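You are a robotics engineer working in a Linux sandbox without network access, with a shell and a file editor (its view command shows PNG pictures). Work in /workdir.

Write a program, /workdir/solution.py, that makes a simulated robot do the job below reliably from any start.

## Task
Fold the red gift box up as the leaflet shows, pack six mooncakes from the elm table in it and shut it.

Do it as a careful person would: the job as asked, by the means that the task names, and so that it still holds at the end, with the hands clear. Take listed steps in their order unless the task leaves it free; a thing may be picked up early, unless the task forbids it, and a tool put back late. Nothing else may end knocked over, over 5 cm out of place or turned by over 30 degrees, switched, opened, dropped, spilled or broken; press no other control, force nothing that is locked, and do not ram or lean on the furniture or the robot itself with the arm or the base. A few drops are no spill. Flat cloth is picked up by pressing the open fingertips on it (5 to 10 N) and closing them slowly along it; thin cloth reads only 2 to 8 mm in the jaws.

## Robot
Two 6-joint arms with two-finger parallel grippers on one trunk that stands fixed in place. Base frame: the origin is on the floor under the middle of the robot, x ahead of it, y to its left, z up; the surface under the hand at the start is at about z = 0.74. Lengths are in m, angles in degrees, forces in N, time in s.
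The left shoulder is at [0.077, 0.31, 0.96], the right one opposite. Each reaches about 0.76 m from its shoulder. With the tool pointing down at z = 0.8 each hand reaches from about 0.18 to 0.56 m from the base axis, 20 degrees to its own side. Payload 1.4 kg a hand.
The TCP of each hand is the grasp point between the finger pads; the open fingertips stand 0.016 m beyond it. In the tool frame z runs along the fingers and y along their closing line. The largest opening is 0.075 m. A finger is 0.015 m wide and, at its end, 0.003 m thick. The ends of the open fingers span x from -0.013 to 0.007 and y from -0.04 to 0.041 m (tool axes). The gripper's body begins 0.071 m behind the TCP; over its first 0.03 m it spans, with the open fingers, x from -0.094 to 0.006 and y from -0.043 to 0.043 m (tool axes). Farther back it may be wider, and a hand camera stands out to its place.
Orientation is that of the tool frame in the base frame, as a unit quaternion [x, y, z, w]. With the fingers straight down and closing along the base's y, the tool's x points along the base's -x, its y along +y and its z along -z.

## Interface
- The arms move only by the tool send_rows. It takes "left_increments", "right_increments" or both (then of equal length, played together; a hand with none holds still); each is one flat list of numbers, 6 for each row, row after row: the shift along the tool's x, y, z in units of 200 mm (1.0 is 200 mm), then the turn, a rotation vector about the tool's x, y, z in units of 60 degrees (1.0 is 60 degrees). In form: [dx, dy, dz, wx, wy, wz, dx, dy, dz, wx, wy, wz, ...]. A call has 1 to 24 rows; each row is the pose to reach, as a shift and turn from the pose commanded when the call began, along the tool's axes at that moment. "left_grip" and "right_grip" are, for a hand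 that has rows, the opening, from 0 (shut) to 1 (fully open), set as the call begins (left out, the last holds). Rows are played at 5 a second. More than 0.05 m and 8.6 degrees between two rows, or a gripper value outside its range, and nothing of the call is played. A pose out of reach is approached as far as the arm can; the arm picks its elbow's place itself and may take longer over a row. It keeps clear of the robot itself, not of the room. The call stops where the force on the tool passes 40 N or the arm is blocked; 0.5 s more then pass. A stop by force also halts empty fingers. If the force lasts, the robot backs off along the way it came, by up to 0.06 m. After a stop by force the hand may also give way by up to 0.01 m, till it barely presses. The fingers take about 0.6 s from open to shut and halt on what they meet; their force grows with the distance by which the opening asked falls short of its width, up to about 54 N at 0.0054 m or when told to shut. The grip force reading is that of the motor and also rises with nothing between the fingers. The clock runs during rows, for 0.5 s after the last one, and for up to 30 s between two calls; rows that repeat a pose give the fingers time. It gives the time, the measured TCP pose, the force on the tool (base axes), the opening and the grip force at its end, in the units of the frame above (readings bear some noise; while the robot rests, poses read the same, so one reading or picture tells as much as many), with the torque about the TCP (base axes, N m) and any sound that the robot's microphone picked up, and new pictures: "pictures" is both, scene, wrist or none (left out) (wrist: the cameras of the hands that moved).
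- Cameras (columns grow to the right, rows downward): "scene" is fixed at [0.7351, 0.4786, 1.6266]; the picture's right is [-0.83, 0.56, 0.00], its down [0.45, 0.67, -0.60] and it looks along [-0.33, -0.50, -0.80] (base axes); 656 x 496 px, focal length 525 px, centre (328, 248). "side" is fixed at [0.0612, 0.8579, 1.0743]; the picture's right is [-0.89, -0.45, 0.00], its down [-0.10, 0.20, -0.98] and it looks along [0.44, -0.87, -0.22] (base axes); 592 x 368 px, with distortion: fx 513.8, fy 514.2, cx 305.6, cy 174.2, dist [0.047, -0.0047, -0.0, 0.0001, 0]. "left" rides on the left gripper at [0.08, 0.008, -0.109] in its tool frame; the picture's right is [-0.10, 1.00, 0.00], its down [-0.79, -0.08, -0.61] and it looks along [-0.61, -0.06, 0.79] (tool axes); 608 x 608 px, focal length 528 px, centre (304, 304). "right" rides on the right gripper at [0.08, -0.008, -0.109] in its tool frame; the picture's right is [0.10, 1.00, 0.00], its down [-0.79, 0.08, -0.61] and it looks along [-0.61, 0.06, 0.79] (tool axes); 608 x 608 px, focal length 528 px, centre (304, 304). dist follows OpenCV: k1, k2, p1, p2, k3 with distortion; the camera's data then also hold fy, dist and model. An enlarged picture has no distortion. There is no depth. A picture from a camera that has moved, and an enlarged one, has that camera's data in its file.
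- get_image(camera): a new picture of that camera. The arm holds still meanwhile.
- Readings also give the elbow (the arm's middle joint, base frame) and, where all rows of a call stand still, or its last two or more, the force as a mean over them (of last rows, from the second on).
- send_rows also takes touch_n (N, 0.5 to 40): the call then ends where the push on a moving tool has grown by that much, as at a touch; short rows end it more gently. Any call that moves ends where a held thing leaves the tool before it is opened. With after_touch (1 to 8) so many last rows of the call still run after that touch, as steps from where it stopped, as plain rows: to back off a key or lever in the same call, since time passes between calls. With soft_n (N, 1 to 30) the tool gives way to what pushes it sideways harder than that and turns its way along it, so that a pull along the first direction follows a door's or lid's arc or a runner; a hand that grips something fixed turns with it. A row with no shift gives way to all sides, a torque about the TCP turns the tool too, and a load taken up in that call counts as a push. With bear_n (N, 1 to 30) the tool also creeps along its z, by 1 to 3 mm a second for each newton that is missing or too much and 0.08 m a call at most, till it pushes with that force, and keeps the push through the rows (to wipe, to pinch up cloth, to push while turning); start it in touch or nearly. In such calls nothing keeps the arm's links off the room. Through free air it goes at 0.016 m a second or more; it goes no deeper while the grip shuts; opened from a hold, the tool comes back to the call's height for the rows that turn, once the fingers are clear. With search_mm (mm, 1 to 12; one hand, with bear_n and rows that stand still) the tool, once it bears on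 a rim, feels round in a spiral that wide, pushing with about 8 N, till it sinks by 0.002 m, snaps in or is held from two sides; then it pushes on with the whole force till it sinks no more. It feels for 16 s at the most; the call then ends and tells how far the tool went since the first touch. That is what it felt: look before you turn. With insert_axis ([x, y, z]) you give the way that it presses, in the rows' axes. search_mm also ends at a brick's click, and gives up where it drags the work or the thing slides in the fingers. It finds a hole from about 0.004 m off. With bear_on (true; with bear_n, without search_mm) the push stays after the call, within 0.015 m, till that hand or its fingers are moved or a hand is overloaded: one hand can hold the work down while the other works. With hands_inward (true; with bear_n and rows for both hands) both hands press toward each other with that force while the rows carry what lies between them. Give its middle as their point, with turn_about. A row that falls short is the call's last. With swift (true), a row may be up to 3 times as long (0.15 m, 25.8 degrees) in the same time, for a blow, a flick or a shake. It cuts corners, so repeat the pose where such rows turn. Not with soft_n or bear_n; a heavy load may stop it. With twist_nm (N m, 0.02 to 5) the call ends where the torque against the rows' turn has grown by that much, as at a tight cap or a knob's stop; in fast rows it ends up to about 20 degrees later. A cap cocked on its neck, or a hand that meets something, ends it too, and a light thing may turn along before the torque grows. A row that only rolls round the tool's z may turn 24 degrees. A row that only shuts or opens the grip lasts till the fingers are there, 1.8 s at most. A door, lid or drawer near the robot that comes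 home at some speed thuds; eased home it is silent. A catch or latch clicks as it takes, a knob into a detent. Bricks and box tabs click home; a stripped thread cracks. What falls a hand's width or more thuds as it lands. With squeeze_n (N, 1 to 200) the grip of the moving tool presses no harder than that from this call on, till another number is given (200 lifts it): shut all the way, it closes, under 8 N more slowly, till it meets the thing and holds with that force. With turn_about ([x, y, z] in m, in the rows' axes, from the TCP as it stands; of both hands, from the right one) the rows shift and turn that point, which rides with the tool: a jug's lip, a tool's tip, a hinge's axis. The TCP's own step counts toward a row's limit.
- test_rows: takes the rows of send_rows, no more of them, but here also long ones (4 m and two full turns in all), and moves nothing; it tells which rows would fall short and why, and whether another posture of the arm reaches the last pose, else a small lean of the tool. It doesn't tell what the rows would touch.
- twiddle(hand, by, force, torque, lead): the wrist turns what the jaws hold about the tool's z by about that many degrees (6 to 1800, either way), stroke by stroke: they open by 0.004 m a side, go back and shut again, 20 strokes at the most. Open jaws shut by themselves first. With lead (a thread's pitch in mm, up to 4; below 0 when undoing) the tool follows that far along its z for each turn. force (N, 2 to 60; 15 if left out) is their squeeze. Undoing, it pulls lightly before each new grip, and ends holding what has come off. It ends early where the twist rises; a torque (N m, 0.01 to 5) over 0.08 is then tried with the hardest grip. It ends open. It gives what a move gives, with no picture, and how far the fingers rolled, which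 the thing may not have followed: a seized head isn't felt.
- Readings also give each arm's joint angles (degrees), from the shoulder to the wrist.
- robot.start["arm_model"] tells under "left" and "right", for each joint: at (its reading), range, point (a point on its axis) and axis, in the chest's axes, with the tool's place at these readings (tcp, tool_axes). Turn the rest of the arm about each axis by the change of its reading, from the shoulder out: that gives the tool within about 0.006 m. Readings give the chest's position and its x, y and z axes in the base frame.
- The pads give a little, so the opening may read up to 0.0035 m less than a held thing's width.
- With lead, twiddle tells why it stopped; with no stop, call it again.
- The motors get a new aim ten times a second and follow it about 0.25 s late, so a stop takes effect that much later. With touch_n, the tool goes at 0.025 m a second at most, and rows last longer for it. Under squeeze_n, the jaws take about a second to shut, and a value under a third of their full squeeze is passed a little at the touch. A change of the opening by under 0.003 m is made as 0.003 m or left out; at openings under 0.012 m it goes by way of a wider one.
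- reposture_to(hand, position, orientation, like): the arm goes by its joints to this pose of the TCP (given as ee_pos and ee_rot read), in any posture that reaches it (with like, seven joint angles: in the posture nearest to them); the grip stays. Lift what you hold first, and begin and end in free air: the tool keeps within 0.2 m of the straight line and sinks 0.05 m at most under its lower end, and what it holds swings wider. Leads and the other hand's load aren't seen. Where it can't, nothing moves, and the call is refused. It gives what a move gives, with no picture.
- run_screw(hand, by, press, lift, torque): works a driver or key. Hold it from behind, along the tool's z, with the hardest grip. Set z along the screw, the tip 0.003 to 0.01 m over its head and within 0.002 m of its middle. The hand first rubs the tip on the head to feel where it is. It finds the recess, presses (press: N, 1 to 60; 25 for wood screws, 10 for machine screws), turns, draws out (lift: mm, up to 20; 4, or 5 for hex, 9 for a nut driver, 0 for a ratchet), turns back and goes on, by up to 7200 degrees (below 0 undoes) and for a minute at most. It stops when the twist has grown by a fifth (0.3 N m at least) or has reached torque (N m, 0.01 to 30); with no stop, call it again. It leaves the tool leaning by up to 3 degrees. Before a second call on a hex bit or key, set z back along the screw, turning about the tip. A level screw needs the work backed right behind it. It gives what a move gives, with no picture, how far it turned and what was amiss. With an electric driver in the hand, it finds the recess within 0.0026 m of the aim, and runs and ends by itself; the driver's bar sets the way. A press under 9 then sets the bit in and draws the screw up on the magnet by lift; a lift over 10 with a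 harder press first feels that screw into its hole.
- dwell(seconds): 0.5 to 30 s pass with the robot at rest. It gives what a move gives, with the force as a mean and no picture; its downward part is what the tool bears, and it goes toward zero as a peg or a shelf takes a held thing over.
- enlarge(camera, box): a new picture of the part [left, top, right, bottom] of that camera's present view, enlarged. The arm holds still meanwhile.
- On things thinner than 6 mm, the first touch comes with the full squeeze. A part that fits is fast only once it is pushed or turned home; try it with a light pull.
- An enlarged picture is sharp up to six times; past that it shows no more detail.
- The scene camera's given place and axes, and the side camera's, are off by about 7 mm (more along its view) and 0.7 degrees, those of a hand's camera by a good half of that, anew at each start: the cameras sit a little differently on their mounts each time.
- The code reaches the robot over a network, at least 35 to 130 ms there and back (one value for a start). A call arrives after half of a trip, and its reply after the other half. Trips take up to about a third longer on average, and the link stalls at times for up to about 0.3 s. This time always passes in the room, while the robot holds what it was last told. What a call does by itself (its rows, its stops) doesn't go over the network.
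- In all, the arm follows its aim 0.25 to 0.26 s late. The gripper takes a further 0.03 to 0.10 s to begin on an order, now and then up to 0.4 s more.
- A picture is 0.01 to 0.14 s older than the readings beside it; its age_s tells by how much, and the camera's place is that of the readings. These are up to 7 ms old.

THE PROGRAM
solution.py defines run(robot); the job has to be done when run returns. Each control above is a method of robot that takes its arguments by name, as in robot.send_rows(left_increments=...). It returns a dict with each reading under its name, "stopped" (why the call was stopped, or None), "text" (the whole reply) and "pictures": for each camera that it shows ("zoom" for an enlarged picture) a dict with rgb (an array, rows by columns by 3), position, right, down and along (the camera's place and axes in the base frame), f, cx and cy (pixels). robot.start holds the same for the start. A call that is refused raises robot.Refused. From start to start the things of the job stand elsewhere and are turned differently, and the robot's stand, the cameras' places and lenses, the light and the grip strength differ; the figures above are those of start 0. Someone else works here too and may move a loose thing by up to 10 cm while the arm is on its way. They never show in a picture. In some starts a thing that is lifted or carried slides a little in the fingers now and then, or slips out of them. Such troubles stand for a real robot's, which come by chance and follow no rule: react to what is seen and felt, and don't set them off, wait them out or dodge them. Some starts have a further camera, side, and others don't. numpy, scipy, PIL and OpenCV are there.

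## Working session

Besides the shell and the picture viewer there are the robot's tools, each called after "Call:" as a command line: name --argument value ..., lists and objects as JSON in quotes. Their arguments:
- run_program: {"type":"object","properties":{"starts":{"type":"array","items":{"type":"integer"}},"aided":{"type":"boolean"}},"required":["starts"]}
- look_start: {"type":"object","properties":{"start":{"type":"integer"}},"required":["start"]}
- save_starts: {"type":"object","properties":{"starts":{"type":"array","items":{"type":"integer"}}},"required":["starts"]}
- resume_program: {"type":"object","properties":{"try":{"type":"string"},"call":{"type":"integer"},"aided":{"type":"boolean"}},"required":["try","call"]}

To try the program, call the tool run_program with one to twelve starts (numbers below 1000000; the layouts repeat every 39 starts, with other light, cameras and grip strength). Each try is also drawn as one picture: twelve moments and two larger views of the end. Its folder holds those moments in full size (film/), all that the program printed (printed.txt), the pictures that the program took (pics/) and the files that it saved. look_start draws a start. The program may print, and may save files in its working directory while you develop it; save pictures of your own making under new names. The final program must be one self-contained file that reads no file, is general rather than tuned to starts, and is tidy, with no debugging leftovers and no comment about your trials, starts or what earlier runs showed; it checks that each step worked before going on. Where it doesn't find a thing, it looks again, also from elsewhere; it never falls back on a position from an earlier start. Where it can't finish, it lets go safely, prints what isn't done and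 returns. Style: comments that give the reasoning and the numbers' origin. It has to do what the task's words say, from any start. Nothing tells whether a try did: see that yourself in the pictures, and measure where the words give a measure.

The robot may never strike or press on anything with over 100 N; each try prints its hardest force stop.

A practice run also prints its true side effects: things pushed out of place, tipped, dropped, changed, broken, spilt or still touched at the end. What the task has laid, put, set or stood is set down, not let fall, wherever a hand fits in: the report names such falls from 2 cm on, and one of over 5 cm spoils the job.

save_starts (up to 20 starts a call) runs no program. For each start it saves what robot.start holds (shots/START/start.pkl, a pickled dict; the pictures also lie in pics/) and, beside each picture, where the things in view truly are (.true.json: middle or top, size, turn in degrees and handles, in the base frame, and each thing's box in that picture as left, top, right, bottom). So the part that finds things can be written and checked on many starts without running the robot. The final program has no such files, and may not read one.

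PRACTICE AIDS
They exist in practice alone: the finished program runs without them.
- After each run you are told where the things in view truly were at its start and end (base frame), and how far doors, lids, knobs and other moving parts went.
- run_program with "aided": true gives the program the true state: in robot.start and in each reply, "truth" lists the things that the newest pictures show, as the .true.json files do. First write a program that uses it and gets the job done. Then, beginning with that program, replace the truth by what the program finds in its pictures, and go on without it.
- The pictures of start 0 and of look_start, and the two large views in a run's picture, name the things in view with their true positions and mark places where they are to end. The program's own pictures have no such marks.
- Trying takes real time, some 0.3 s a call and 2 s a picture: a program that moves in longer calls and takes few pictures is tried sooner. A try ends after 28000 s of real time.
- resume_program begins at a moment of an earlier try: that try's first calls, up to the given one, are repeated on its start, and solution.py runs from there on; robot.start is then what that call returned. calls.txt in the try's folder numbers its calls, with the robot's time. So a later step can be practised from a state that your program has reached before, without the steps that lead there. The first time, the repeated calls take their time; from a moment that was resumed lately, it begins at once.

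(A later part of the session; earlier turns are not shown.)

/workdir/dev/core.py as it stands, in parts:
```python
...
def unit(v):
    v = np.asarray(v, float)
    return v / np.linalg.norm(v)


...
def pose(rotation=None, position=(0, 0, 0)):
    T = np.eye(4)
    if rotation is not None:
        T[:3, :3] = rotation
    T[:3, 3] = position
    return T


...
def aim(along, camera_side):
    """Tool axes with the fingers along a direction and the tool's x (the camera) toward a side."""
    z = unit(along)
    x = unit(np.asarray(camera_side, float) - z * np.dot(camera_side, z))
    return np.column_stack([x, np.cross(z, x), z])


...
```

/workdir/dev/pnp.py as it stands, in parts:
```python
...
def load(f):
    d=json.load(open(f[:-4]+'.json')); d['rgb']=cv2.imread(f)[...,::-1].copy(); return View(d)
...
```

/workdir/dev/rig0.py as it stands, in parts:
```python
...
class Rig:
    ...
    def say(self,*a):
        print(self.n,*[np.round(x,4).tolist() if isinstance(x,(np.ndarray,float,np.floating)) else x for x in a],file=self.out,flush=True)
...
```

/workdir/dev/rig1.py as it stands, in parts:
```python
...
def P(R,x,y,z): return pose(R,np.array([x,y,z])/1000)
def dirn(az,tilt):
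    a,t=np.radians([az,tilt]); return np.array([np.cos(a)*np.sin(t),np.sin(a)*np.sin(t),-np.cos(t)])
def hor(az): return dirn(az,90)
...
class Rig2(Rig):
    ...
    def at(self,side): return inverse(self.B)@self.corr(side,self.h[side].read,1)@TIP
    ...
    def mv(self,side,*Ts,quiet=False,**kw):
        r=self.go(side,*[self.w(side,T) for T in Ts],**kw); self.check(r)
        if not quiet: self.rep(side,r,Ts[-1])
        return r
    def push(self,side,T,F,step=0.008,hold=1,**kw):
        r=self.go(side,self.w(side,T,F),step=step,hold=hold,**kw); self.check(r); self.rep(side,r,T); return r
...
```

```bash
cd /workdir/dev && cat core.py model.py
```

```text
import numpy as np
import cv2
from scipy.optimize import least_squares
from scipy.spatial.transform import Rotation

X, Y, Z = np.eye(3)
SIDES = ("left", "right")


def unit(v):
    v = np.asarray(v, float)
    return v / np.linalg.norm(v)


def rot(vector):
    """Rotation matrix of a rotation vector in radians."""
    return cv2.Rodrigues(np.asarray(vector, float))[0]


def turn(axis, degrees):
    return rot(unit(axis) * np.radians(degrees))


def rotvec(matrix):
    return Rotation.from_matrix(matrix).as_rotvec()


def pose(rotation=None, position=(0, 0, 0)):
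    T = np.eye(4)
    if rotation is not None:
        T[:3, :3] = rotation
    T[:3, 3] = position
    return T


def inverse(T):
    return pose(T[:3, :3].T, -T[:3, :3].T @ T[:3, 3])


def apply(T, points):
    return np.asarray(points, float) @ T[:3, :3].T + T[:3, 3]


def about(point, rotation):
    """The motion that turns about a point."""
    point = np.asarray(point, float)
    return pose(rotation, point - rotation @ point)


def nudge(six):
    return pose(rot(six[3:6]), six[:3])


def blend(A, B, share):
    R = A[:3, :3] @ rot(share * rotvec(A[:3, :3].T @ B[:3, :3]))
    return pose(R, A[:3, 3] + share * (B[:3, 3] - A[:3, 3]))


def gap(A, B):
    """Distance in metres and angle in degrees between two poses."""
    return (np.linalg.norm(A[:3, 3] - B[:3, 3]),
            np.degrees(np.linalg.norm(rotvec(A[:3, :3].T @ B[:3, :3]))))


def aim(along, camera_side):
    """Tool axes with the fingers along a direction and the tool's x (the camera) toward a side."""
    z = unit(along)
    x = unit(np.asarray(camera_side, float) - z * np.dot(camera_side, z))
    return np.column_stack([x, np.cross(z, x), z])


def angle_about(a, b, axis):
    return np.degrees(np.arctan2(np.dot(np.cross(a, b), axis),
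                                 np.dot(a, b) - np.dot(a, axis) * np.dot(b, axis)))


class Chain:
    """The six joints of an arm, from robot.start["arm_model"]."""

    def __init__(self, model, chest):
        used = [0, 1, 3, 4, 5, 6]
        self.used = used
        self.at = np.array(model["at"])[used]
        self.range = np.array(model["range"])[used]
        self.point = apply(chest, np.array(model["point"])[used])
        self.axis = np.array([unit(chest[:3, :3] @ model["axis"][k]) for k in used])
        axes = Rotation.from_matrix(np.array(model["tool_axes"]).T).as_matrix()
        self.tool = chest @ pose(axes, model["tcp"])
        p, a = self.point, self.axis
        # The last two axes meet in the wrist point, which makes the inverse a closed form.
        self.wrist = p[5] + a[5] * np.dot(p[4] - p[5], a[5])
        self.wrist_in_tool = apply(inverse(self.tool), self.wrist)

    def frames(self, q):
        T, out = np.eye(4), []
        for point, axis, angle in zip(self.point, self.axis, np.radians(q - self.at)):
            T = T @ about(point, rot(axis * angle))
            out.append(T)
        return out

    def forward(self, q):
        return self.frames(q)[-1] @ self.tool

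    def lines(self, q):
        """Points on the joints' axes and their directions at these angles."""
        frames = self.frames(q)
        return (np.array([apply(F, p) for F, p in zip(frames, self.point)]),
                np.array([F[:3, :3] @ a for F, a in zip(frames, self.axis)]))

    def weight_torques(self, q):
        """What each joint carries (N m), for the link masses of a light arm of this size."""
        p, a = self.lines(q)
        T = self.forward(q)
        centres = np.array([(p[1] + p[2]) / 2, (p[2] + p[3]) / 2, (p[3] + p[4]) / 2,
                            apply(T, self.wrist_in_tool), apply(T, [-0.044, 0, -0.09])])
        weights = -9.81 * np.outer([1.5, 1.0, 0.5, 0.4, 0.75], Z)
        return np.array([0.0] + [np.cross(centres[j - 1:] - p[j], weights[j - 1:]).sum(0) @ a[j]
                                 for j in range(1, 6)])

    def joints(self, T):
        """Joint angles (elbow up) for a tool pose, or None beyond the arm's length."""
        p, a = self.point, self.axis
        wrist = apply(T, self.wrist_in_tool)
        q = np.zeros(6)
        q[0] = angle_about(self.wrist - p[0], wrist - p[0], a[0])
        back = about(p[0], turn(a[0], -q[0]))
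        T, wrist, n = back @ T, apply(back, wrist), a[1]
        link = T[:3, 2] - n * np.dot(T[:3, 2], n)
        if np.linalg.norm(link) < 1e-3:
            return None
        pitch = angle_about(self.wrist - p[3], link, n)
        reach = wrist - turn(n, pitch) @ (self.wrist - p[3]) - p[1]
        upper, fore = p[2] - p[1], p[3] - p[2]
        lu, lf, d = (np.linalg.norm(np.cross(v, n)) for v in (upper, fore, reach))
        bend = (d * d - lu * lu - lf * lf) / (2 * lu * lf)
        if abs(bend) > 1:
            return None
        elbow = np.degrees(np.arccos(bend)) - angle_about(upper, fore, n)
        q[1] = angle_about(upper + turn(n, elbow) @ fore, reach, n)
        q[2] = elbow * np.sign(np.dot(a[2], n))
        q[3] = (pitch - q[1] - elbow) * np.sign(np.dot(a[3], n))
        R = turn(n, -pitch) @ T[:3, :3]
        q[4] = angle_about(self.tool[:3, 2], R[:, 2], a[4])
        q[5] = angle_about(self.tool[:3, 0], turn(a[4], -q[4]) @ R[:, 0], a[5])
        middle = self.range.mean(1)
        return (self.at + q - middle + 180) % 360 - 180 + middle

    def margin(self, T):
        """Degrees left to the nearest joint limit; negative where the pose is out of reach."""
        q = self.joints(T)
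        if q is None:
            return -90.0
        return float(min((q - self.range[:, 0]).min(), (self.range[:, 1] - q).min()))


class View:
    """A picture with its pinhole model; T is the camera's pose (x right, y down, z along)."""

    def __init__(self, data):
        self.rgb = data.get("rgb")
        self.f, self.centre = data["f"], np.array([data["cx"], data["cy"]], float)
        axes = np.column_stack([data["right"], data["down"], data["along"]])
        self.T = pose(Rotation.from_matrix(axes).as_matrix(), data["position"])

    def project(self, points, T=None):
        local = apply(inverse(self.T if T is None else T), points)
        # Pixel centres lie at whole numbers in the array, at halves in the camera's data.
        return self.f * local[..., :2] / np.maximum(local[..., 2:], 1e-3) + self.centre - 0.5

    def rays(self, pixels, T=None):
        flat = (np.asarray(pixels, float) + 0.5 - self.centre) / self.f
        local = np.concatenate([flat, np.ones_like(flat[..., :1])], -1)
        return local @ (self.T if T is None else T)[:3, :3].T

    def on_level(self, pixels, height, T=None):
        T = self.T if T is None else T
        rays = self.rays(pixels, T)
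        return T[:3, 3] + rays * (height - T[2, 3]) / rays[..., 2:]


# ---------------------------------------------------------------------------------------------
# The carton. Box frame: origin on the table under the middle of the floor panel, y toward the
# lid, z up. Outlines are the die line of the flat blank in mm; creases lie in the card's
# middle plane.

MM = 0.001
CARD = 2.7 * MM


def mirrored(half):
    return list(half) + [(-x, y) for x, y in half[::-1]]


def die_line():
    """name: (parent, point on the crease, crease axis that folds the panel up, outline)."""
    panels = {
        "floor": (None, (0, 0), X, mirrored([(96.4, -74.1), (96.4, 74.2)])),
        "front": ("floor", (0, -74.1), -X, mirrored([(97.9, -115.2), (97.9, -74.1)])),
        "rim": ("front", (0, -115.2), -X, mirrored([(94.1, -121.9), (94.1, -115.2)])),
        "inner": ("rim", (0, -121.9), -X, mirrored([(90.9, -162), (94.1, -121.9)])),
        "back": ("floor", (0, 74.2), X, mirrored([(96.4, 74.2), (96.4, 115.2)])),
        "lid": ("back", (0, 115.2), X, mirrored([(92.5, 115.2), (92.5, 253.1)])),
        "flap": ("lid", (0, 253.1), X, mirrored([(87, 253.1), (75.5, 285.6)])),
    }
    halves = {
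        "side": ("floor", (96.4, 0), -Y, [(96.4, -70.7), (137.5, -70.7), (137.5, 70.7), (96.4, 70.7)]),
        "front ear": ("side", (118, -70.7), -X,
                      [(100, -70.7), (100, -124.8), (125.7, -124.8), (135.6, -104.8), (135.6, -70.7)]),
        "back ear": ("side", (118, 70.7), X,
                     [(100, 70.7), (135.6, 70.7), (135.6, 98.9), (125.6, 118.8), (100, 118.8)]),
        "wing": ("lid", (92.2, 184), -Y, [(92.2, 121.1), (96.9, 122.1), (101.9, 124.4), (110.7, 132.9),
                                          (117.9, 143.5), (125, 157.4), (125, 233.5), (92.2, 245.9)]),
    }
    for name, (parent, (x, y), axis, outline) in halves.items():
        for s in (1, -1):
            panels[name, s] = ((parent, s) if parent in halves else parent, (s * x, y), axis * [1, s, 1],
                               [(s * a, b) for a, b in outline[::s]])
    return {name: (parent, np.array([*point, 1.35]) * MM, axis, np.array(outline) * MM)
            for name, (parent, point, axis, outline) in panels.items()}


PANELS = die_line()
NAMES = list(PANELS)
CREASES = NAMES[1:]


def lineage(name):
    """The creases between a panel and the floor."""
    return [] if name == "floor" else [name] + lineage(PANELS[name][0])


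def fold(angles):
    """Each panel's motion from its place in the flat blank, for crease angles in degrees."""
    out = {"floor": np.eye(4)}
    for name in CREASES:
        parent, point, axis, _ = PANELS[name]
        out[name] = out[parent] @ about(point, turn(axis, angles.get(name, 0.0)))
    return out


def cut_edges(spacing=3 * MM):
    """Points along the cut edges of the flat blank: place, outward normal, panel number."""
    def covered(p):
        return any(cv2.pointPolygonTest((o / MM).astype(np.float32), tuple(p / MM), False) >= 0
                   for *_, o in PANELS.values())

    def tab(name, p):
        return name == "inner" and p[1] < -161 * MM and 34 * MM < abs(p[0]) < 72 * MM

    lines = [(name, a, b) for name, (*_, o) in PANELS.items() for a, b in zip(o, np.roll(o, -1, 0))]
    rows = []
    for name, a, b in lines:
        count = int(np.linalg.norm(b - a) / spacing)
        normal = unit([b[1] - a[1], a[0] - b[0]])
        for share in (np.arange(count) + 0.5) / max(count, 1):
            p = a + share * (b - a)
            if not covered(p + 2 * MM * normal) and not tab(name, p):
                rows.append([*p, *normal, NAMES.index(name)])
    for s in (1, -1):
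        for x in s * np.arange(39, 69, 3) * MM:
            rows += [[x, -164.9 * MM, 0, -1, NAMES.index("inner")],
                     [x, -65.9 * MM, 0, -1, 0], [x, -70.7 * MM, 0, 1, 0]]
    rows = np.array(rows)
    flat = np.zeros((len(rows), 1))
    return np.hstack([rows[:, :2], flat]), np.hstack([rows[:, 2:4], flat]), rows[:, 4].astype(int)


EDGE_AT, EDGE_OUT, EDGE_PANEL = cut_edges()
```

```bash
cd /workdir/dev && cat rig0.py rig1.py e5.py x.sh last.sh
```

```text
import pickle
class H:
    pass
class Rig:
    def __init__(self,robot,saved=None):
        self.robot=robot; self.log=[]; self.n=0
        s=robot.start
        self.h={}
        if saved:
            saved=pickle.loads(saved); self.__dict__.update({k:v for k,v in saved.items() if k!='h'})
            b=Belief(); b.__dict__=self.b; self.b=b
            for k,d in list(self.cams.items()): v=View.__new__(View); v.__dict__=d; self.cams[k]=v
        else:
            self.model=s['arm_model']; self.chest=pose(np.array(s['chest axes']).T,s['chest position'])
        for side in SIDES:
            h=H(); h.side=side; h.chain=Chain(self.model[side],self.chest); self.h[side]=h
        self.take(s)
        for side in SIDES:
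            self.h[side].cmd=saved['h'][side] if saved else self.h[side].read.copy()
        self.out=open('out.txt','w')
    def say(self,*a):
        print(self.n,*[np.round(x,4).tolist() if isinstance(x,(np.ndarray,float,np.floating)) else x for x in a],file=self.out,flush=True)
    def checkpoint(self,name):
        d={k:v for k,v in self.__dict__.items() if k not in('robot','log','h','out','last')}
        d['h']={s:self.h[s].cmd for s in SIDES}
        d['b']=d['b'].__dict__; d['cams']={k:v.__dict__ for k,v in d['cams'].items()}; pickle.dump(d,open('cp_%s.pkl'%name,'wb')); self.say('checkpoint',name,'call',self.n)
    def take(self,r):
        self.last=r
        for side,h in self.h.items():
            if side+'_ee_pos' in r:
                h.read=pose(Rotation.from_quat(r[side+'_ee_rot']).as_matrix(),r[side+'_ee_pos'])
                h.q=np.array(r[side+'_joint angles'])[h.chain.used]
                h.force=np.array(r.get(side+'_mean force',r[side+'_ft_force'])); h.width=r[side+'_width']; h.torque=np.array(r[side+'_wrist_torque'])
    def call(self,name,**kw):
        r=getattr(self.robot,name)(**kw); self.n+=1
        self.take(r)
        if r.get('stopped'): self.say('STOPPED',r['stopped'])
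        for k in r:
            if 'sound' in k or 'heard' in k: self.say(k,r[k])
        self.log.append(dict(n=self.n,name=name,kw=kw,r={k:v for k,v in r.items() if k!='pictures'},cmd={s:h.cmd.copy() for s,h in self.h.items()},read={s:h.read.copy() for s,h in self.h.items()},q={s:h.q.copy() for s,h in self.h.items()}))
        return r
    def dump(self):
        pickle.dump(self.log,open('log.pkl','wb'))
    def line(self,A,B,step=0.03,deg=7.0):
        d,a=gap(A,B); n=max(1,int(np.ceil(max(d/step,a/deg))))
        return [blend(A,B,(k+1)/n) for k in range(n)]
    def play(self,paths,grips=None,pictures='none',**kw):
        n=max(len(p) for p in paths.values())
        paths={s:list(p)+[p[-1]]*(n-len(p)) for s,p in paths.items()}
        for k in range(0,n,24):
            args=dict(kw); 
            for s,p in paths.items():
                h=self.h[s]; back=inverse(h.cmd); rows=[]
                for T in p[k:k+24]:
                    D=back@T; rows+=list(D[:3,3]/0.2)+list(rotvec(D[:3,:3])/np.radians(60))
                args[s+'_increments']=[float(v) for v in rows]
                h.cmd=p[k:k+24][-1].copy()
                if grips and s in grips and k==0: args[s+'_grip']=grips[s]
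            if k+24>=n and pictures!='none': args['pictures']=pictures
            r=self.call('send_rows',**args)
            if r['stopped'] or any('out of reach' in k for k in r):
                for s in paths: self.h[s].cmd=self.h[s].read.copy()
                break
        return r
    def go(self,side,*targets,step=0.03,deg=7.0,grip=None,hold=0,**kw):
        path=[];A=self.h[side].cmd
        for T in targets:
            m=self.h[side].chain.margin(T)
            if m<0: self.say('UNREACHABLE',side,T[:3,3],m)
            path+=self.line(A,T,step,deg);A=T
        return self.play({side:path+[A]*hold},None if grip is None else {side:grip},**kw)
    def radial(self,side,p,tilt=0,roll=0,lean=0):
        c=self.h[side].chain
        u=np.array(p,float)-c.point[0];u[2]=0;u=unit(u)
        R=turn(u,lean)@aim(u*np.sin(np.radians(tilt))-Z*np.cos(np.radians(tilt)),-u)@turn(Z,roll)
        return pose(R,p)
def truth_box(r):
    for t in r['truth']:
        if t['name']=='red gift box': return pose(turn(Z,t['yaw']),[t['centre'][0],t['centre'][1],0.74])
def angles(r):
    return {t['name'][13:]:t['now'] for t in r.get('truth',[]) if 'now' in t}

KJ=np.array([80,80,80,18,18,18.])
TIP=pose(None,[0,0,0.016])
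def P(R,x,y,z): return pose(R,np.array([x,y,z])/1000)
def dirn(az,tilt):
    a,t=np.radians([az,tilt]); return np.array([np.cos(a)*np.sin(t),np.sin(a)*np.sin(t),-np.cos(t)])
def hor(az): return dirn(az,90)
class Short(Exception): pass
class Rig2(Rig):
    def view(self,cam,r=None):
        r=r or self.last; v=View(r['pictures'][cam]); v.hand=None
        if cam in SIDES:
            h=self.h[cam]; v.hand=h; v.q=h.chain.joints(h.read); v.mount=inverse(h.read)@v.T; v.width=h.width
        return v
    def fresh(self,side):
        i=self.b.part[side,'play']; self.b.x[i]=0; self.b.forget(i,self.b.spread[i])
    def calibrate(self):
        b=self.b=Belief(); B=truth_box(self.robot.start)
        b['box']=[*B[:3,3],0,0,np.arctan2(B[1,0],B[0,0])]; b.forget(b.part['box'],[.001,.001,.0005,.001,.001,.005])
        self.B=B
        for side,sg in (('left',1),('right',-1)):
            self.go(side,self.radial(side,[0.25,0.4*sg,0.95]))
        for side,sg in (('left',1),('right',-1)):
            for (y,z,tilt,roll) in ((40-sg*110,200,15,0),(40-sg*60,170,25,50*sg),(40-sg*110,130,15,-40*sg)):
                p=apply(B,[0,y/1000,z/1000]); p[0]=min(p[0],0.42)
                self.go(side,self.radial(side,p,tilt,roll),grip=1,hold=1,pictures='wrist')
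                self.fresh(side); v=self.view(side)
                self.say(side,b.see_fingertips(v),see_flat(b,v),np.degrees(b[side,'zero']).round(1),(b[side,'mount']*1000).round(1))
            self.fresh(side)
            self.go(side,self.radial(side,[0.25,0.4*sg,0.95]))
        self.B=b.box()
    def corr(self,side,T,sign):
        h=self.h[side]; q=h.chain.joints(T)
        if q is None: raise RuntimeError('unreachable %s %s'%(side,T[:3,3]))
        return h.chain.forward(q+sign*self.b.joint_errors(h,q))
    def w(self,side,T,F=(0,0,0)):
        c=self.h[side].chain; W=self.corr(side,self.B@T@inverse(TIP),-1); q=c.joints(W); p,a=c.lines(q)
        return c.forward(q+np.degrees(np.cross(a,apply(W,TIP[:3,3])-p)@(self.B[:3,:3]@np.array(F,float))/KJ))
    def at(self,side): return inverse(self.B)@self.corr(side,self.h[side].read,1)@TIP
    def check(self,r):
        bad=[v for k,v in r.items() if 'out of reach' in k]
        if bad: self.say('SHORT',bad); self.call('get_image',camera='scene'); raise Short()
    def mv(self,side,*Ts,quiet=False,**kw):
        r=self.go(side,*[self.w(side,T) for T in Ts],**kw); self.check(r)
        if not quiet: self.rep(side,r,Ts[-1])
        return r
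    def push(self,side,T,F,step=0.008,hold=1,**kw):
        r=self.go(side,self.w(side,T,F),step=step,hold=hold,**kw); self.check(r); self.rep(side,r,T); return r
    def rep(self,side,r,T):
        a=self.at(side); tb=truth_box(r) if 'truth' in r else None
        self.say(side[0],(T[:3,3]*1000).round().astype(int),'err',((a-T)[:3,3]*1000).round(1),'F',(self.B[:3,:3].T@self.h[side].force).round(1),{k:round(v) for k,v in angles(r).items() if abs(v)>0.5} or '',*(['box',((inverse(self.B)@tb)[:2,3]*1000).round().astype(int),round(angle_about(self.B[:3,0],tb[:3,0],Z)),[t['tilt'] for t in r['truth'] if t['name']=='red gift box'][0]] if tb is not None else []))
    def zoom(self,p,half=0.12,cam='scene'):
        v=View(self.robot.start['pictures'][cam]) if cam in self.robot.start.get('pictures',{}) and not hasattr(self,'cams') else self.cams[cam]
        w=apply(self.B,np.array(p)/1000); c=v.project(w); s=half*v.f/np.linalg.norm(w-v.T[:3,3])
        return self.call('enlarge',camera=cam,box=[float(x) for x in (c[0]-s*1.3,c[1]-s,c[0]+s*1.3,c[1]+s)])
    def keepcams(self):
        self.cams={k:{a:b for a,b in v.items() if a!='rgb'} for k,v in self.robot.start['pictures'].items()}
        self.cams={k:View(v) for k,v in self.cams.items()}
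def start(robot):
    g=Rig2(robot,SAVED)
    if SAVED is None: g.keepcams(); g.calibrate(); g.checkpoint('cal')
    return g
def run(robot):
    g=start(robot)
    try: work(g)
    except Short: pass
    finally: g.dump()
def work(g):
    RH=aim(dirn(250,38),hor(70))
    H=lambda z:P(RH,-25,45,z)
    g.mv('right',H(60),grip=0.5); g.mv('right',H(10)); g.push('right',H(6),(0,0,-4)); g.push('right',H(5),(0,0,-15))
    RR=aim(unit([-0.15,0.45,-1]),hor(270)); sgn=np.sign(RR[0,1])
    def F(x,z,R=RR): return P(R,x,-15,z)@pose(None,[0,-sgn*0.0375,0])
    g.mv('left',F(150,100),F(150,60),grip=1)
    g.mv('left',F(150,6))
    g.push('left',F(147,3),(0,0,-1),pictures='both')
    g.checkpoint('a')
    for f in (2,6): g.push('left',F(137.5,3),(-f,0,-1))
    for a in (0,5,10,20,30,45,60,75,90,105,120):
        r=np.radians(a); f=6 if a<40 else 2
        g.push('left',F(96.4+41*np.cos(r),2+41*np.sin(r)-(0 if a<30 else 5)),(-f*np.cos(r)-1.5*np.sin(r),0,-f*np.sin(r)+1.5*np.cos(r)),pictures='wrist' if a in (60,120) else 'none')
    g.mv('left',F(150,35),hold=3,pictures='both')
    g.mv('left',F(150,35),hold=15)
#!/bin/bash
# x.sh experiment.py [checkpoint.pkl] -> solution.py
cd /workdir
if [ -n "$2" ]; then python3 -c "print('SAVED=',open('$2','rb').read())" > /tmp/saved.py; else echo "SAVED=None" > /tmp/saved.py; fi
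dev/mk.sh dev/core.py dev/model.py dev/vis.py dev/est.py dev/flat.py /tmp/saved.py dev/rig0.py dev/rig1.py $1
#!/bin/bash
# show out.txt of the newest run and a montage of its pictures matching pattern $1
cd /workdir; d=$(ls -d runs/* | sort -V | tail -1); echo $d; cat $d/out.txt | cut -c1-330; tail -5 $d/printed.txt
f=$(ls $d/pics/*.png | grep -v /000_ | grep -E "${1:-.}")
[ -n "$f" ] && python3 dev/mont.py view/a.png ${2:-4} ${3:-480} $f
```

```bash
cd /workdir/dev && cat est.py flat.py vis.py mk.sh mont.py top.py; cat ../runs/010_start32/out.txt | cut -c1-250; ls ../runs/010_start32 ../runs/010_start32/pics
```

```text
# ---------------------------------------------------------------------------------------------
# What the robot knows: one Gaussian over the arms' errors, the cameras' mounts and the box.

APEX = np.array([4.8, 2.0, 16.0]) * MM   # a shut finger's top as its camera sees it, tool axes


class Belief:
    def __init__(self):
        spreads = {"scene": [0.008, 0.008, 0.015, 0.012, 0.012, 0.012],
                   "box": [0.1, 0.1, 0.0005, 0.001, 0.001, 0.5],
                   "folds": [0.002] * len(CREASES)}
        for side in SIDES:
            spreads[side, "zero"] = np.radians([0.7] * 6)
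            spreads[side, "sag"] = np.radians([0, 0.04, 0.05, 0.15, 0.15, 0])
            spreads[side, "play"] = np.radians([0.15, 0.2, 0.15, 0.2, 0.25, 0.25])
            spreads[side, "mount"] = [0.004, 0.004, 0.008, 0.007, 0.007, 0.007]
        ends = np.cumsum([len(v) for v in spreads.values()])
        self.part = {k: np.arange(e - len(v), e) for (k, v), e in zip(spreads.items(), ends)}
        self.spread = np.concatenate(list(spreads.values())) + 1e-7
        self.x = np.zeros(ends[-1])
        self.P = np.diag(self.spread ** 2)
        for side in SIDES:
            self[side, "sag"] = np.radians([0, 0.04, 0.05, 0.12, 0.1, 0])

    def __getitem__(self, key):
        return self.x[self.part[key]]

    def __setitem__(self, key, value):
        self.x[self.part[key]] = value

    def forget(self, index, spread):
        self.P[index, :] = self.P[:, index] = 0
        self.P[index, index] = np.square(spread)

    def loosen(self, index, spread):
        self.P[index, index] += np.square(spread)

    def box(self):
        b = self["box"]
        return pose(rot([b[3], b[4], 0]) @ rot(b[5] * Z), b[:3])

    def folds(self):
        return dict(zip(CREASES, np.degrees(self["folds"])))

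    def crease(self, name):
        return self.part["folds"][CREASES.index(name)]

    def joint_errors(self, hand, q):
        side = hand.side
        return np.degrees(self[side, "zero"] + self[side, "play"]
                          + self[side, "sag"] * hand.chain.weight_torques(q))

    def camera(self, view):
        """A picture's true camera pose, and each unknown's effect on it as (index, v, w) twists."""
        if view.hand is None:
            key, T, twists = "scene", view.T @ nudge(self["scene"]), []
        else:
            side, chain = view.hand.side, view.hand.chain
            key, q = (side, "mount"), view.q + self.joint_errors(view.hand, view.q)
            T = chain.forward(q) @ view.mount @ nudge(self[key])
            load = chain.weight_torques(view.q)
            twists = [(self.part[side, name][j], gain * np.cross(p, a), gain * a)
                      for j, (p, a) in enumerate(zip(*chain.lines(q)))
                      for name, gain in (("zero", 1), ("play", 1), ("sag", load[j]))]
        for k, a in enumerate(T[:3, :3].T):
            twists += [(self.part[key][k], a, 0 * a), (self.part[key][k + 3], np.cross(T[:3, 3], a), a)]
        return T, twists

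    def solve(self, measure, prior, rounds=3):
        """Gauss-Newton from the present mean; measure() gives weighted residuals and slopes."""
        information = np.linalg.inv(self.P / np.outer(self.spread, self.spread))
        for _ in range(rounds):
            r, J = measure()
            J = J * self.spread
            H = information + J.T @ J
            self.x = self.x - self.spread * np.linalg.solve(H, J.T @ r + information @ ((self.x - prior) / self.spread))
        return np.linalg.inv(H) * np.outer(self.spread, self.spread)

    def see_fingertips(self, view):
        """Tie the hand's camera to the fingers by the pixels of their open tips."""
        key = (view.hand.side, "mount")
        tips = np.array([APEX * [1, s, 1] + s * view.width / 2 * Y for s in (1, -1)])
        found = [finger_apex(view, p) for p in view.project(tips, view.mount @ nudge(self[key]))]
        if found[0] is None or found[1] is None:
            return False

        def residuals(six):
            return (view.project(tips, view.mount @ nudge(six)) - found).ravel() / 0.6

        def measure():
            J = np.zeros((4, len(self.x)))
            r = residuals(self[key])
            J[:, self.part[key]] = np.array([residuals(self[key] + 1e-6 * e) - r for e in np.eye(6)]).T / 1e-6
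            return r, J

        prior = self.x.copy()
        P = self.solve(measure, prior)
        if np.abs(residuals(self[key])).max() > 2.5:
            self.x = prior
            return False
        self.P = P
        return True

    def slopes(self, view, points, panels, normals):
        """Pixels of points of the blank, and how each unknown moves them along image normals."""
        T, twists = self.camera(view)
        B, placed = self.box(), fold(self.folds())
        motions = np.array([B @ placed[name] for name in NAMES])
        world = np.einsum("nij,nj->ni", motions[panels, :3, :3], points) + motions[panels, :3, 3]
        local = apply(inverse(T), world)
        depth = np.maximum(local[:, 2:], 1e-3)
        g = np.hstack([normals, -(normals * local[:, :2]).sum(1, keepdims=True) / depth]) * view.f / depth
        g = g @ T[:3, :3].T
        moment = np.cross(world, g)
        J = np.zeros((len(points), len(self.x)))
        for index, v, w in twists:
            J[:, index] = -(g @ v + moment @ w)
        J[:, self.part["box"]] = np.hstack([g, np.cross(world - B[:3, 3], g)])
        for name in CREASES:
            _, point, axis, _ = PANELS[name]
            M = motions[NAMES.index(name)]
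            carried = np.array([name in lineage(other) for other in NAMES])[panels]
            J[:, self.crease(name)] = carried * (np.cross(world - apply(M, point), g) @ (M[:3, :3] @ axis))
        return view.project(world, T), J


def finger_mask(belief, view):
    m = np.zeros(view.rgb.shape[:2], np.uint8)
    if view.hand is not None:
        C = view.mount @ nudge(belief[view.hand.side, "mount"])
        for s in (1, -1):
            pts = np.array([(7, -1, 18), (7, 6, 18), (-10, -1, 18), (-10, 6, 18), (8, -1, -60), (8, 28, -60), (-94, -1, -55), (-94, 28, -55)]) * MM
            pts = (pts + Y * view.width / 2) * [1, s, 1]
            cv2.fillConvexPoly(m, cv2.convexHull(view.project(pts, C).astype(np.int32)), 1)
        m[int(view.project([0.012, 0, -0.05], C)[1]):] = 1
    return m


def see_flat(belief, view, ranges=(24, 12, 8, 5, 3, 2)):
    red, mask = redness(view.rgb), finger_mask(belief, view)
    prior = belief.x.copy()
    size = np.array(view.rgb.shape[1::-1])
    pts = EDGE_AT + CARD * Z
    for reach in ranges:
        T, _ = belief.camera(view)
        placed = fold(belief.folds()); B = belief.box()
        M = np.array([B @ placed[n] for n in NAMES])[EDGE_PANEL]
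        at = lambda q: view.project(np.einsum("nij,nj->ni", M[:, :3, :3], q) + M[:, :3, 3], T)
        p = at(pts); t = at(pts + np.cross(EDGE_OUT, Z) * MM) - p
        n = np.stack([-t[:, 1], t[:, 0]], 1) / np.linalg.norm(t, axis=1)[:, None]
        n *= np.sign(((at(pts + EDGE_OUT * MM) - p) * n).sum(1))[:, None]
        s = np.arange(-reach - 2, reach + 2.01, 0.5)
        px = np.clip(p[:, None] + n[:, None] * s[None, :, None], -10, 1000)
        pr, mk = sample(red, px), sample(mask, px)
        g = (pr[:, :-8] - pr[:, 8:]) * (mk[:, :-8] == 0) * (mk[:, 8:] == 0) * (pr[:, :-8] > 0.6)
        k, val = g.argmax(1), g.max(1)
        ok = (p > 5).all(1) & (p < size - 5).all(1) & (val > 0.45) & (sample(mask, np.clip(p, -10, 1000)) == 0)
        w = np.clip(g - val[:, None] * 0.6, 0, None) * (abs(np.arange(g.shape[1])[None] - k[:, None]) < 6)
        e = (p + n * ((w * s[4:-4]).sum(1) / (w.sum(1) + 1e-9))[:, None])[ok]
        if ok.sum() < 10:
            belief.x = prior
            return 0, 9
        def measure():
            q, J = belief.slopes(view, pts[ok], EDGE_PANEL[ok], n[ok])
            r = ((q - e) * n[ok]).sum(1)
            w = 1 / (max(1.5, reach / 3) * np.sqrt(1 + (r / max(0.7, reach / 3)) ** 2))
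            measure.r = r
            return r * w, J * w[:, None]
        P = belief.solve(measure, prior)
    belief.P = P
    return int(ok.sum()), float(np.median(abs(measure.r)))


# The blank in its own frame (m): origin under the middle of the floor panel, y toward the lid.
CARD = 0.0027
HALF_OUTLINE = np.array([
    (0, 285.6), (75.5, 285.6), (87, 253.1), (92.5, 253.1), (92.5, 245.9), (125, 233.5), (125, 157.4),
    (117.9, 143.5), (110.7, 132.9), (101.9, 124.4), (96.9, 122.1), (92.6, 121.1), (92.6, 115.3),
    (96.4, 115.3), (96.4, 70.7), (99.9, 70.7), (99.9, 118.8), (125.6, 118.8), (135.6, 98.9),
    (135.6, 70.7), (137.5, 70.7), (137.5, -70.7), (135.6, -70.7), (135.6, -104.8), (125.7, -124.8),
    (100, -124.8), (100, -70.7), (97.9, -70.7), (97.9, -117), (94.1, -117), (90.9, -162),
    (70.6, -162), (69.1, -164.9), (37.4, -164.9), (35.9, -162), (0, -162)]) / 1000
HALF_SLOT = np.array([(35, -65.9), (35, -70.7), (71.5, -70.7), (71.5, -65.9), (35, -65.9)]) / 1000


def redness(rgb):
    """log(R B / G^2): about 1.2 on the card, 0 on grey, below 0 on wood and pastry."""
    c = np.log(cv2.GaussianBlur(rgb.astype(np.float32), (0, 0), 0.8) + 6)
    return c[..., 0] + c[..., 2] - 2 * c[..., 1]


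def sample(image, pixels):
    p = np.asarray(pixels, np.float32)
    flat = p.reshape(-1, p.shape[-2], 2) if p.ndim > 2 else p[None]
    out = cv2.remap(image, flat[..., 0], flat[..., 1], cv2.INTER_LINEAR, borderMode=cv2.BORDER_REPLICATE)
    return out.reshape(p.shape[:-1] + image.shape[2:])


def outline_points(spacing=0.004):
    pts, out, seg = [], [], []
    k = 0
    for line in (HALF_OUTLINE, HALF_SLOT):
        for a, b in zip(line[:-1], line[1:]):
            length = np.linalg.norm(b - a)
            n = int(length / spacing)
            d = (b - a) / length
            for s in (np.arange(n) + 0.5) / max(n, 1):
                for m in (1, -1):
                    p = a + s * (b - a)
                    pts.append((m * p[0], p[1], CARD)); out.append((-m * d[1], d[0], 0)); seg.append(k)
            k += 1
    return np.array(pts), np.array(out), np.array(seg)


def finger_apex(view, guess):
    """The pixel of a fingertip's top in a hand picture, near a guess; None where it isn't clear."""
    red = cv2.GaussianBlur(view.rgb[..., 0].astype(np.float32), (0, 0), 0.7)
    u, v = np.round(guess).astype(int)
    left, top = u - 55, v - 45
    patch = cv2.resize(red[top:v + 60, left:u + 55], None, fx=4, fy=4, interpolation=cv2.INTER_LINEAR)
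    dark, bright = np.percentile(patch[-80:], 8), np.percentile(patch[:160], 10)
    if bright < 1.5 * dark + 15:
        return None
    _, labels, stats, _ = cv2.connectedComponentsWithStats((patch < (dark + bright) / 2).astype(np.uint8))
    rows, columns = np.nonzero(labels == 1 + stats[1:, cv2.CC_STAT_AREA].argmax())
    first = rows.min()
    cap = (rows >= first + 16) & (rows < first + 32)
    if first == 0 or not cap.any() or not 24 < cap.sum() / 16 < 80:
        return None
    # The cap's area gives its top more finely than its first row does.
    height = np.count_nonzero(rows < first + 24) / (cap.sum() / 16)
    return np.array([left + (columns[cap].mean() + 0.5) / 4 - 0.5, top + (first + 24 - height) / 4 - 0.5])
#!/bin/bash
# usage: mk.sh file... ; concatenates into solution.py
cd /workdir; cat "$@" > solution.py; python3 -c "import ast;ast.parse(open('solution.py').read())"
import sys
from PIL import Image, ImageDraw
def mont(files,out,cols,w=None,labels=None):
    ims=[Image.open(f).convert('RGB') if isinstance(f,str) else f for f in files]
    if w: ims=[i.resize((w,int(i.height*w/i.width)),Image.LANCZOS) for i in ims]
    W=max(i.width for i in ims);H=max(i.height for i in ims)
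    rows=(len(ims)+cols-1)//cols
    M=Image.new('RGB',(W*cols,H*rows))
    d=ImageDraw.Draw(M)
    for k,i in enumerate(ims):
        M.paste(i,((k%cols)*W,(k//cols)*H))
        l=labels[k] if labels else (files[k][-32:] if isinstance(files[k],str) else str(k))
        d.text(((k%cols)*W+3,(k//cols)*H+3),l,fill=(255,255,0))
    M.save(out)
if __name__=='__main__':
    mont(sys.argv[4:],sys.argv[1],int(sys.argv[2]),int(sys.argv[3]) or None)
exec(open('/workdir/dev/pnp.py').read().split("if __name__")[0])
ims=[]
for s in map(int,sys.argv[1:]):
    v=load(f'shots/{s}/pics/000_scene.png')
    xs=np.arange(0.95,0.05,-0.0025);ys=np.arange(0.5,-0.5,-0.0025)
    G=np.stack([*np.meshgrid(xs,ys,indexing='ij'),np.full((len(xs),len(ys)),0.74)],-1)
    p=v.project(G).astype(np.float32)
    im=cv2.remap(v.rgb[...,::-1],p[...,0],p[...,1],cv2.INTER_LINEAR); im=np.clip(im*1.3,0,255).astype(np.uint8)
    for x in np.arange(.1,.95,.1): r=int((0.95-x)/0.0025);im[r,::4]=255;cv2.putText(im,'%.1f'%x,(0,r),0,.35,(0,255,255))
    im[::4,200]=255;cv2.putText(im,str(s),(370,15),0,.6,(0,255,0));ims.append(im)
cv2.imwrite('view/a.png',np.vstack([np.hstack(ims[i:i+5]) for i in range(0,len(ims),5)]))
11 r [-25, 45, 60] err [1.8, 0.6, 2.2] F [3.3, 2.1, -0.0]  box [0, 1] 0 0
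12 r [-25, 45, 10] err [-2.0, -0.1, 2.2] F [2.9, 1.1, 1.5]  box [0, 1] 0 0
13 r [-25, 45, 6] err [1.1, -0.1, 2.2] F [-1.7, 0.1, 5.5]  box [0, 1] 0 0
14 r [-25, 45, 5] err [2.5, 0.9, 0.6] F [2.5, 3.3, 20.1]  box [0, 1] 0 0
15 l [113, -15, 66] err [-0.7, 0.4, -0.8] F [-0.3, -0.3, 0.2]  box [0, 1] 0 0
16 l [113, -15, 12] err [0.0, -1.1, -0.1] F [1.0, -0.2, 2.5]  box [0, 1] 0 0
17 l [110, -15, 9] err [3.1, -1.1, 2.5] F [1.8, -1.2, 4.9]  box [0, 1] 0 0
17 checkpoint a call 17
18 l [100, -15, 9] err [-0.2, -0.7, 2.1] F [0.6, -0.0, 1.4]  box [0, 1] 0 0
19 l [100, -15, 9] err [-2.0, -1.4, 2.3] F [4.5, -1.1, 1.4]  box [0, 1] 0 0
20 l [100, -15, 8] err [-2.4, -1.2, 3.8] F [3.6, -0.1, -0.5]  box [0, 1] 0 0
21 l [100, -15, 11] err [-2.2, -1.0, 0.6] F [3.0, -0.1, -1.0] {'right side': 1} box [0, 1] 0 0
22 l [100, -15, 15] err [-1.8, -1.4, -0.9] F [2.6, 0.3, -1.2] {'right side': 4} box [-1, 1] 0 0
23 l [98, -15, 22] err [-23.4, 5.7, 9.6] F [-0.5, -0.2, -0.8] {'right side': 1} box [-1, 0] 0 0
24 l [95, -15, 23] err [-24.8, 4.6, 9.9] F [0.4, -0.2, 0.5] {'right side': 1} box [-1, 0] 0 0
25 l [88, -15, 32] err [-12.2, 1.5, 3.7] F [-0.4, 1.3, -0.3] {'right side': 1} box [-1, 0] 0 0
26 l [80, -15, 38] err [-8.9, 1.0, 2.7] F [0.3, -0.7, 0.0] {'right side': 1} box [-1, 0] 0 0
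27 l [70, -15, 42] err [-7.1, -1.2, 1.3] F [-0.1, 0.7, -0.5] {'right side': 1} box [-1, 0] 0 0
28 l [59, -15, 44] err [-3.0, -3.1, -1.1] F [1.0, -0.2, 0.1] {'right side': 1} box [-1, 0] 0 0
29 l [49, -15, 42] err [7.3, -3.9, 0.4] F [4.6, -2.3, 3.3] {'right side': 1} box [-1, 0] 0 0
30 l [39, -15, 38] err [16.0, -4.3, 5.0] F [8.2, -5.6, 8.0] {'right side': 1} box [-1, 0] 0 0
31 l [113, -15, 41] err [-1.8, 2.0, -0.1] F [-1.1, 0.8, -0.3] {'right side': 1} box [-1, 0] 0 0
32 l [113, -15, 41] err [-1.7, 1.9, -0.2] F [-0.6, 0.3, -0.2] {'right side': 1} box [-1, 0] 0 0
../runs/010_start32:
calls.txt
cp_a.pkl
film
film.png
log.pkl
out.txt
pics
printed.txt
solution.py

../runs/010_start32/pics:
024_left.json
024_left.png
024_scene.json
024_scene.png
034_left.json
034_left.png
039_left.json
039_left.png
040_left.json
040_left.png
040_scene.json
040_scene.png
```

View /workdir/start0/pics/000_scene.png

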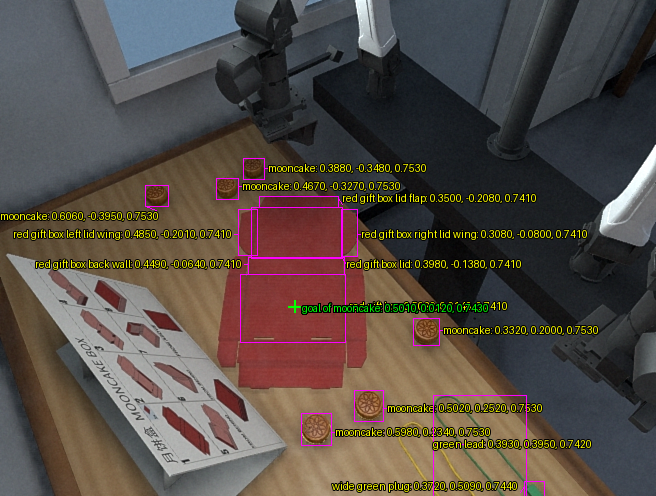

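```bash
cd /workdir && python3 - <<'E'
import json
t=json.load(open('shots/32/pics/000_scene.true.json')) if __import__('os').path.exists('shots/32/pics/000_scene.true.json') else None
print(json.dumps(t)[:6000])
E
ls shots/32 shots/32/pics; ls view
```

```text
{"time_s": 0.0, "things": [{"name": "red gift box", "centre": [0.422, 0.037, 0.741], "size": [0.193, 0.148, 0.003], "yaw": -179.0, "tilt": 0, "foot_top_z": [0.74, 0.743], "box": [266, 243, 406, 354]}, {"name": "mooncake", "centre": [0.487, -0.297, 0.753], "size": [0.048, 0.048, 0.026], "yaw": -10.0, "tilt": 0, "foot_top_z": [0.74, 0.766], "box": [191, 192, 216, 216]}, {"name": "red gift box inside", "top": [0.422, 0.035, 0.743], "size": [0.166, 0.111], "yaw": -179.0}, {"name": "mooncake", "centre": [0.638, -0.2, 0.753], "size": [0.048, 0.048, 0.026], "yaw": 44.0, "tilt": 0, "foot_top_z": [0.74, 0.766], "box": [144, 257, 173, 284]}, {"name": "mooncake", "centre": [0.501, 0.286, 0.753], "size": [0.048, 0.048, 0.026], "yaw": -73.0, "tilt": 0, "foot_top_z": [0.74, 0.766], "box": [388, 406, 421, 442]}, {"name": "mooncake", "centre": [0.642, 0.145, 0.753], "size": [0.048, 0.048, 0.026], "yaw": 20.0, "tilt": 0, "foot_top_z": [0.74, 0.766], "box": [252, 393, 285, 428]}, {"name": "mooncake", "centre": [0.407, -0.313, 0.753], "size": [0.048, 0.048, 0.026], "yaw": -39.0, "tilt": 0, "foot_top_z": [0.74, 0.766], "box": [221, 171, 245, 194]}, {"name": "mooncake", "centre": [0.353, 0.274, 0.753], "size": [0.048, 0.048, 0.026], "yaw": -104.0, "tilt": 0, "foot_top_z": [0.74, 0.766], "box": [451, 345, 482, 377]}, {"name": "red gift box right lid wing", "centre": [0.317, -0.152, 0.741], "handles": [[0.308, -0.161, 0.741]], "moves": "turns", "axis": [-0.02, 1.0, 0.0], "pivot": [0.333, -0.149, 0.741], "now": 0.0, "shut_open": [90.0,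 0.0], "box": [292, 192, 335, 230]}, {"name": "red gift box right back ear", "centre": [0.306, -0.059, 0.741], "handles": [[0.311, -0.076, 0.741]], "moves": "turns", "axis": [-1.0, -0.02, 0.0], "pivot": [0.305, -0.036, 0.741], "now": 0.0, "shut_open": [90.0, 0.0], "box": [335, 223, 365, 243]}, {"name": "red gift box lid", "centre": [0.425, -0.147, 0.741], "moves": "turns", "axis": [-1.0, -0.02, 0.0], "pivot": [0.424, -0.078, 0.741], "now": 0.0, "shut_open": [90.0, 0.0], "box": [212, 194, 333, 281]}, {"name": "red gift box back wall", "centre": [0.423, -0.058, 0.741], "moves": "turns", "axis": [-1.0, -0.02, 0.0], "pivot": [0.423, -0.037, 0.741], "now": -0.0, "shut_open": [90.0, 0.0], "box": [252, 231, 349, 296]}, {"name": "red gift box right side", "centre": [0.305, 0.035, 0.741], "moves": "turns", "axis": [-0.02, 1.0, 0.0], "pivot": [0.325, 0.035, 0.741], "now": 0.0, "shut_open": [90.0, 0.0], "box": [351, 234, 421, 290]}, {"name": "red gift box lid flap", "centre": [0.426, -0.233, 0.741], "handles": [[0.426, -0.241, 0.741]], "moves": "turns", "axis": [-1.0, -0.02, 0.0], "pivot": [0.426, -0.216, 0.741], "now": 0.0, "shut_open": [90.0, 0.0], "box": [211, 190, 287, 236]}, {"name": "green lead", "centre": [0.393, 0.445, 0.742], "corners": [[0.414, 0.54, 0.744], [0.372, 0.538, 0.744], [0.375, 0.366, 0.742], [0.408, 0.364, 0.742]], "top_z": 0.745, "box": [486, 413, 597, 496]}, {"name": "wide green plug", "centre": [0.372, 0.559, 0.744], "size": [0.009, 0.016, 0.046], "yaw": -107.0, "tilt": 90, "foot_top_z": [0.74, 0.749]}]}
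shots/32:
pics
start.pkl

shots/32/pics:
000_left.json
000_left.png
000_left.true.json
000_right.json
000_right.png
000_right.true.json
000_scene.json
000_scene.png
000_scene.true.json
000_side.json
000_side.png
000_side.true.json
a.png
```

```bash
cd /workdir && cat > dev/e6.py <<'E'
def work(g):
    RH=aim(dirn(250,38),hor(70))
    H=lambda z:P(RH,-25,45,z)
    RR=aim(unit([-0.15,0.45,-1]),hor(270)); sgn=np.sign(RR[0,1])
    def F(x,z,R=RR): return P(R,x,-15,z)@pose(None,[0,-sgn*0.0375,0])
    g.push('right',H(5),(3,0,-25))
    for f in (2,6,12): g.push('left',F(137.5,4),(-f,0,-1.5))
    z0=g.at('left')[2,3]*1000-9+3
    g.say('z0',z0)
    for a in (2,5,8,12,16,20,25,30,40,50,60,75):
        r=np.radians(a); f=12 if a<10 else 10 if a<20 else 7 if a<30 else 4; t=1.5 if a<12 else 0.5
        g.push('left',F(96.4+41*np.cos(r),z0+41*np.sin(r)),(-f*np.cos(r)-t*np.sin(r),0,-f*np.sin(r)+t*np.cos(r)),step=0.004,pictures='wrist' if a in (20,50) else 'none')
    g.mv('left',F(150,35),hold=3,pictures='both')
    g.mv('left',F(150,35),hold=15)
E
dev/x.sh dev/e6.py runs/010_start32/cp_a.pkl
```

```text
(no output)
```

Call:
resume_program --try "010_start32" --call 17 --aided true

```text
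start 32: the program ran to its end; ended at 73 s after 18 calls; force stops 0; side effects: cake box is still touched; picture: runs/011_start32/film.png
truly, at the start (base frame, m): red gift box middle [0.422, 0.037, 0.741], turned -179.0 degrees; mooncake middle [0.487, -0.297, 0.753], turned -10.0 degrees; red gift box inside top [0.422, 0.035, 0.743], turned -179.0 degrees; mooncake middle [0.638, -0.2, 0.753], turned 44.0 degrees; mooncake middle [0.501, 0.286, 0.753], turned -73.0 degrees; mooncake middle [0.642, 0.145, 0.753], turned 20.0 degrees; mooncake middle [0.407, -0.313, 0.753], turned -39.0 degrees; mooncake middle [0.353, 0.274, 0.753], turned -104.0 degrees; red gift box right lid wing middle [0.317, -0.152, 0.741], turned to 0.0 degrees (shut 90.0, open 0.0); red gift box right back ear middle [0.306, -0.059, 0.741], turned to 0.0 degrees (shut 90.0, open 0.0); red gift box lid middle [0.425, -0.147, 0.741], turned to 0.0 degrees (shut 90.0, open 0.0); red gift box back wall middle [0.423, -0.058, 0.741], turned to -0.0 degrees (shut 90.0, open 0.0); red gift box right side middle [0.305, 0.035, 0.741], turned to 0.0 degrees (shut 90.0, open 0.0); red gift box lid flap middle [0.426, -0.233, 0.741], turned to 0.0 degrees (shut 90.0, open 0.0); green lead middle [0.393, 0.445, 0.742]; wide green plug middle [0.372, 0.559, 0.744], turned -107.0 degrees
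truly, at the end (base frame, m): red gift box middle [0.424, 0.039, 0.741], turned -180.0 degrees; mooncake middle [0.487, -0.297, 0.753], turned -10.0 degrees; red gift box inside top [0.424, 0.037, 0.743], turned -180.0 degrees; mooncake middle [0.638, -0.2, 0.753], turned 44.0 degrees; mooncake middle [0.501, 0.286, 0.753], turned -73.0 degrees; mooncake middle [0.642, 0.145, 0.753], turned 20.0 degrees; mooncake middle [0.407, -0.313, 0.753], turned -39.0 degrees; mooncake middle [0.353, 0.274, 0.753], turned -104.0 degrees; red gift box back wall middle [0.425, -0.056, 0.741], turned to 0.0 degrees (shut 90.0, open 0.0); red gift box right side middle [0.307, 0.038, 0.742], turned to 0.2 degrees (shut 90.0, open 0.0); red gift box right front ear middle [0.307, 0.135, 0.742], turned to -0.0 degrees (shut 90.0, open 0.0); red gift box left back ear middle [0.542, -0.054, 0.742], turned to 0.0 degrees (shut 90.0, open 0.0); red gift box left side middle [0.541, 0.04, 0.742], turned to 0.0 degrees (shut 90.0, open 0.0); red gift box right back ear middle [0.308, -0.056, 0.742], turned to 0.0 degrees (shut 90.0, open 0.0); red gift box lid middle [0.425, -0.145, 0.742], turned to -0.0 degrees (shut 90.0, open 0.0); red gift box front wall middle [0.424, 0.134, 0.742], turned to -0.0 degrees (shut 90.0, open 0.0)
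truly, parts that move: red gift box right lid wing turns from 90 (shut) to 0 (open) degrees: 0 at the start, 0 to 0 on the way, 0 at the end; red gift box right back ear turns from 90 (shut) to 0 (open) degrees: 0 at the start, 0 to 0 on the way, 0 at the end; red gift box lid turns from 90 (shut) to 0 (open) degrees: 0 at the start, 0 to 0 on the way, -0 at the end; red gift box back wall turns from 90 (shut) to 0 (open) degrees: -0 at the start, -0 to -0 on the way, 0 at the end; red gift box right side turns from 90 (shut) to 0 (open) degrees: 0 at the start, 0 to 8.2 on the way, 0.2 at the end; red gift box lid flap turns from 90 (shut) to 0 (open) degrees: 0 at the start, 0 to 0 on the way, 0 at the end; red gift box right front ear turns from 90 (shut) to 0 (open) degrees: 0 at the start, 0 to 0 on the way, -0 at the end; red gift box left back ear turns from 90 (shut) to 0 (open) degrees: 0 at the start, 0 to 0 on the way, 0 at the end
```

```bash
cd /workdir && dev/last.sh . 4 480
```

```text
runs/011_start32
18 r [-25, 45, 5] err [9.9, 3.5, -7.9] F [-0.0, 4.5, 26.7]  box [0, 1] 0 0
19 l [100, -15, 10] err [0.1, -1.4, 2.0] F [1.2, 0.1, 1.3]  box [0, 1] 0 0
20 l [100, -15, 10] err [-2.0, -2.5, 1.1] F [5.7, -2.4, 1.6]  box [0, 1] 0 0
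21 l [100, -15, 10] err [-4.1, -3.8, 1.6] F [7.6, -0.2, -0.7]  box [-1, 0] 0 0
21 z0 5.1432
22 l [100, -15, 12] err [-4.9, -4.2, 1.8] F [5.5, -1.1, -1.6] {'right side': 4} box [-1, 0] 0 0
23 l [100, -15, 14] err [-5.0, -4.4, 0.9] F [6.2, 0.0, -1.8] {'right side': 6} box [-1, 0] 0 0
24 l [100, -15, 16] err [-5.0, -4.8, 0.0] F [6.7, -0.4, -2.6] {'right side': 8} box [-2, 0] 0 0
25 l [99, -15, 19] err [-4.4, -5.3, -1.9] F [4.6, -1.2, -1.3] {'right side': 8} box [-2, -1] -1 0
26 l [99, -15, 22] err [-39.7, 7.6, 16.0] F [-0.2, 0.8, 0.9]  box [-2, -1] -1 0
27 l [98, -15, 25] err [-30.8, 2.1, 10.6] F [-0.6, 0.4, -0.9]  box [-2, -1] -1 0
28 l [96, -15, 28] err [-27.5, 0.6, 8.0] F [-1.4, 1.2, -0.4]  box [-2, -1] -1 0
29 l [95, -15, 31] err [-16.8, -0.7, 4.2] F [1.4, -0.5, -0.8]  box [-2, -1] -1 0
30 l [91, -15, 37] err [-12.0, -1.8, 0.8] F [-0.0, -0.3, -0.3]  box [-2, -1] -1 0
31 l [86, -15, 42] err [-8.7, -2.0, -0.6] F [-0.2, -0.4, 0.1]  box [-2, -1] -1 0
32 l [80, -15, 46] err [-6.2, -3.3, -1.3] F [0.5, 0.1, 0.7]  box [-2, -1] -1 0
33 l [70, -15, 50] err [0.7, -4.6, -5.8] F [1.5, 0.7, 0.1]  box [-2, -1] -1 0
34 l [113, -15, 41] err [2.1, -0.7, 0.4] F [-1.0, 0.7, -0.2]  box [-2, -1] -1 0
35 l [113, -15, 41] err [2.2, -0.6, 0.4] F [-0.8, 0.3, -0.3]  box [-2, -1] -1 0
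```

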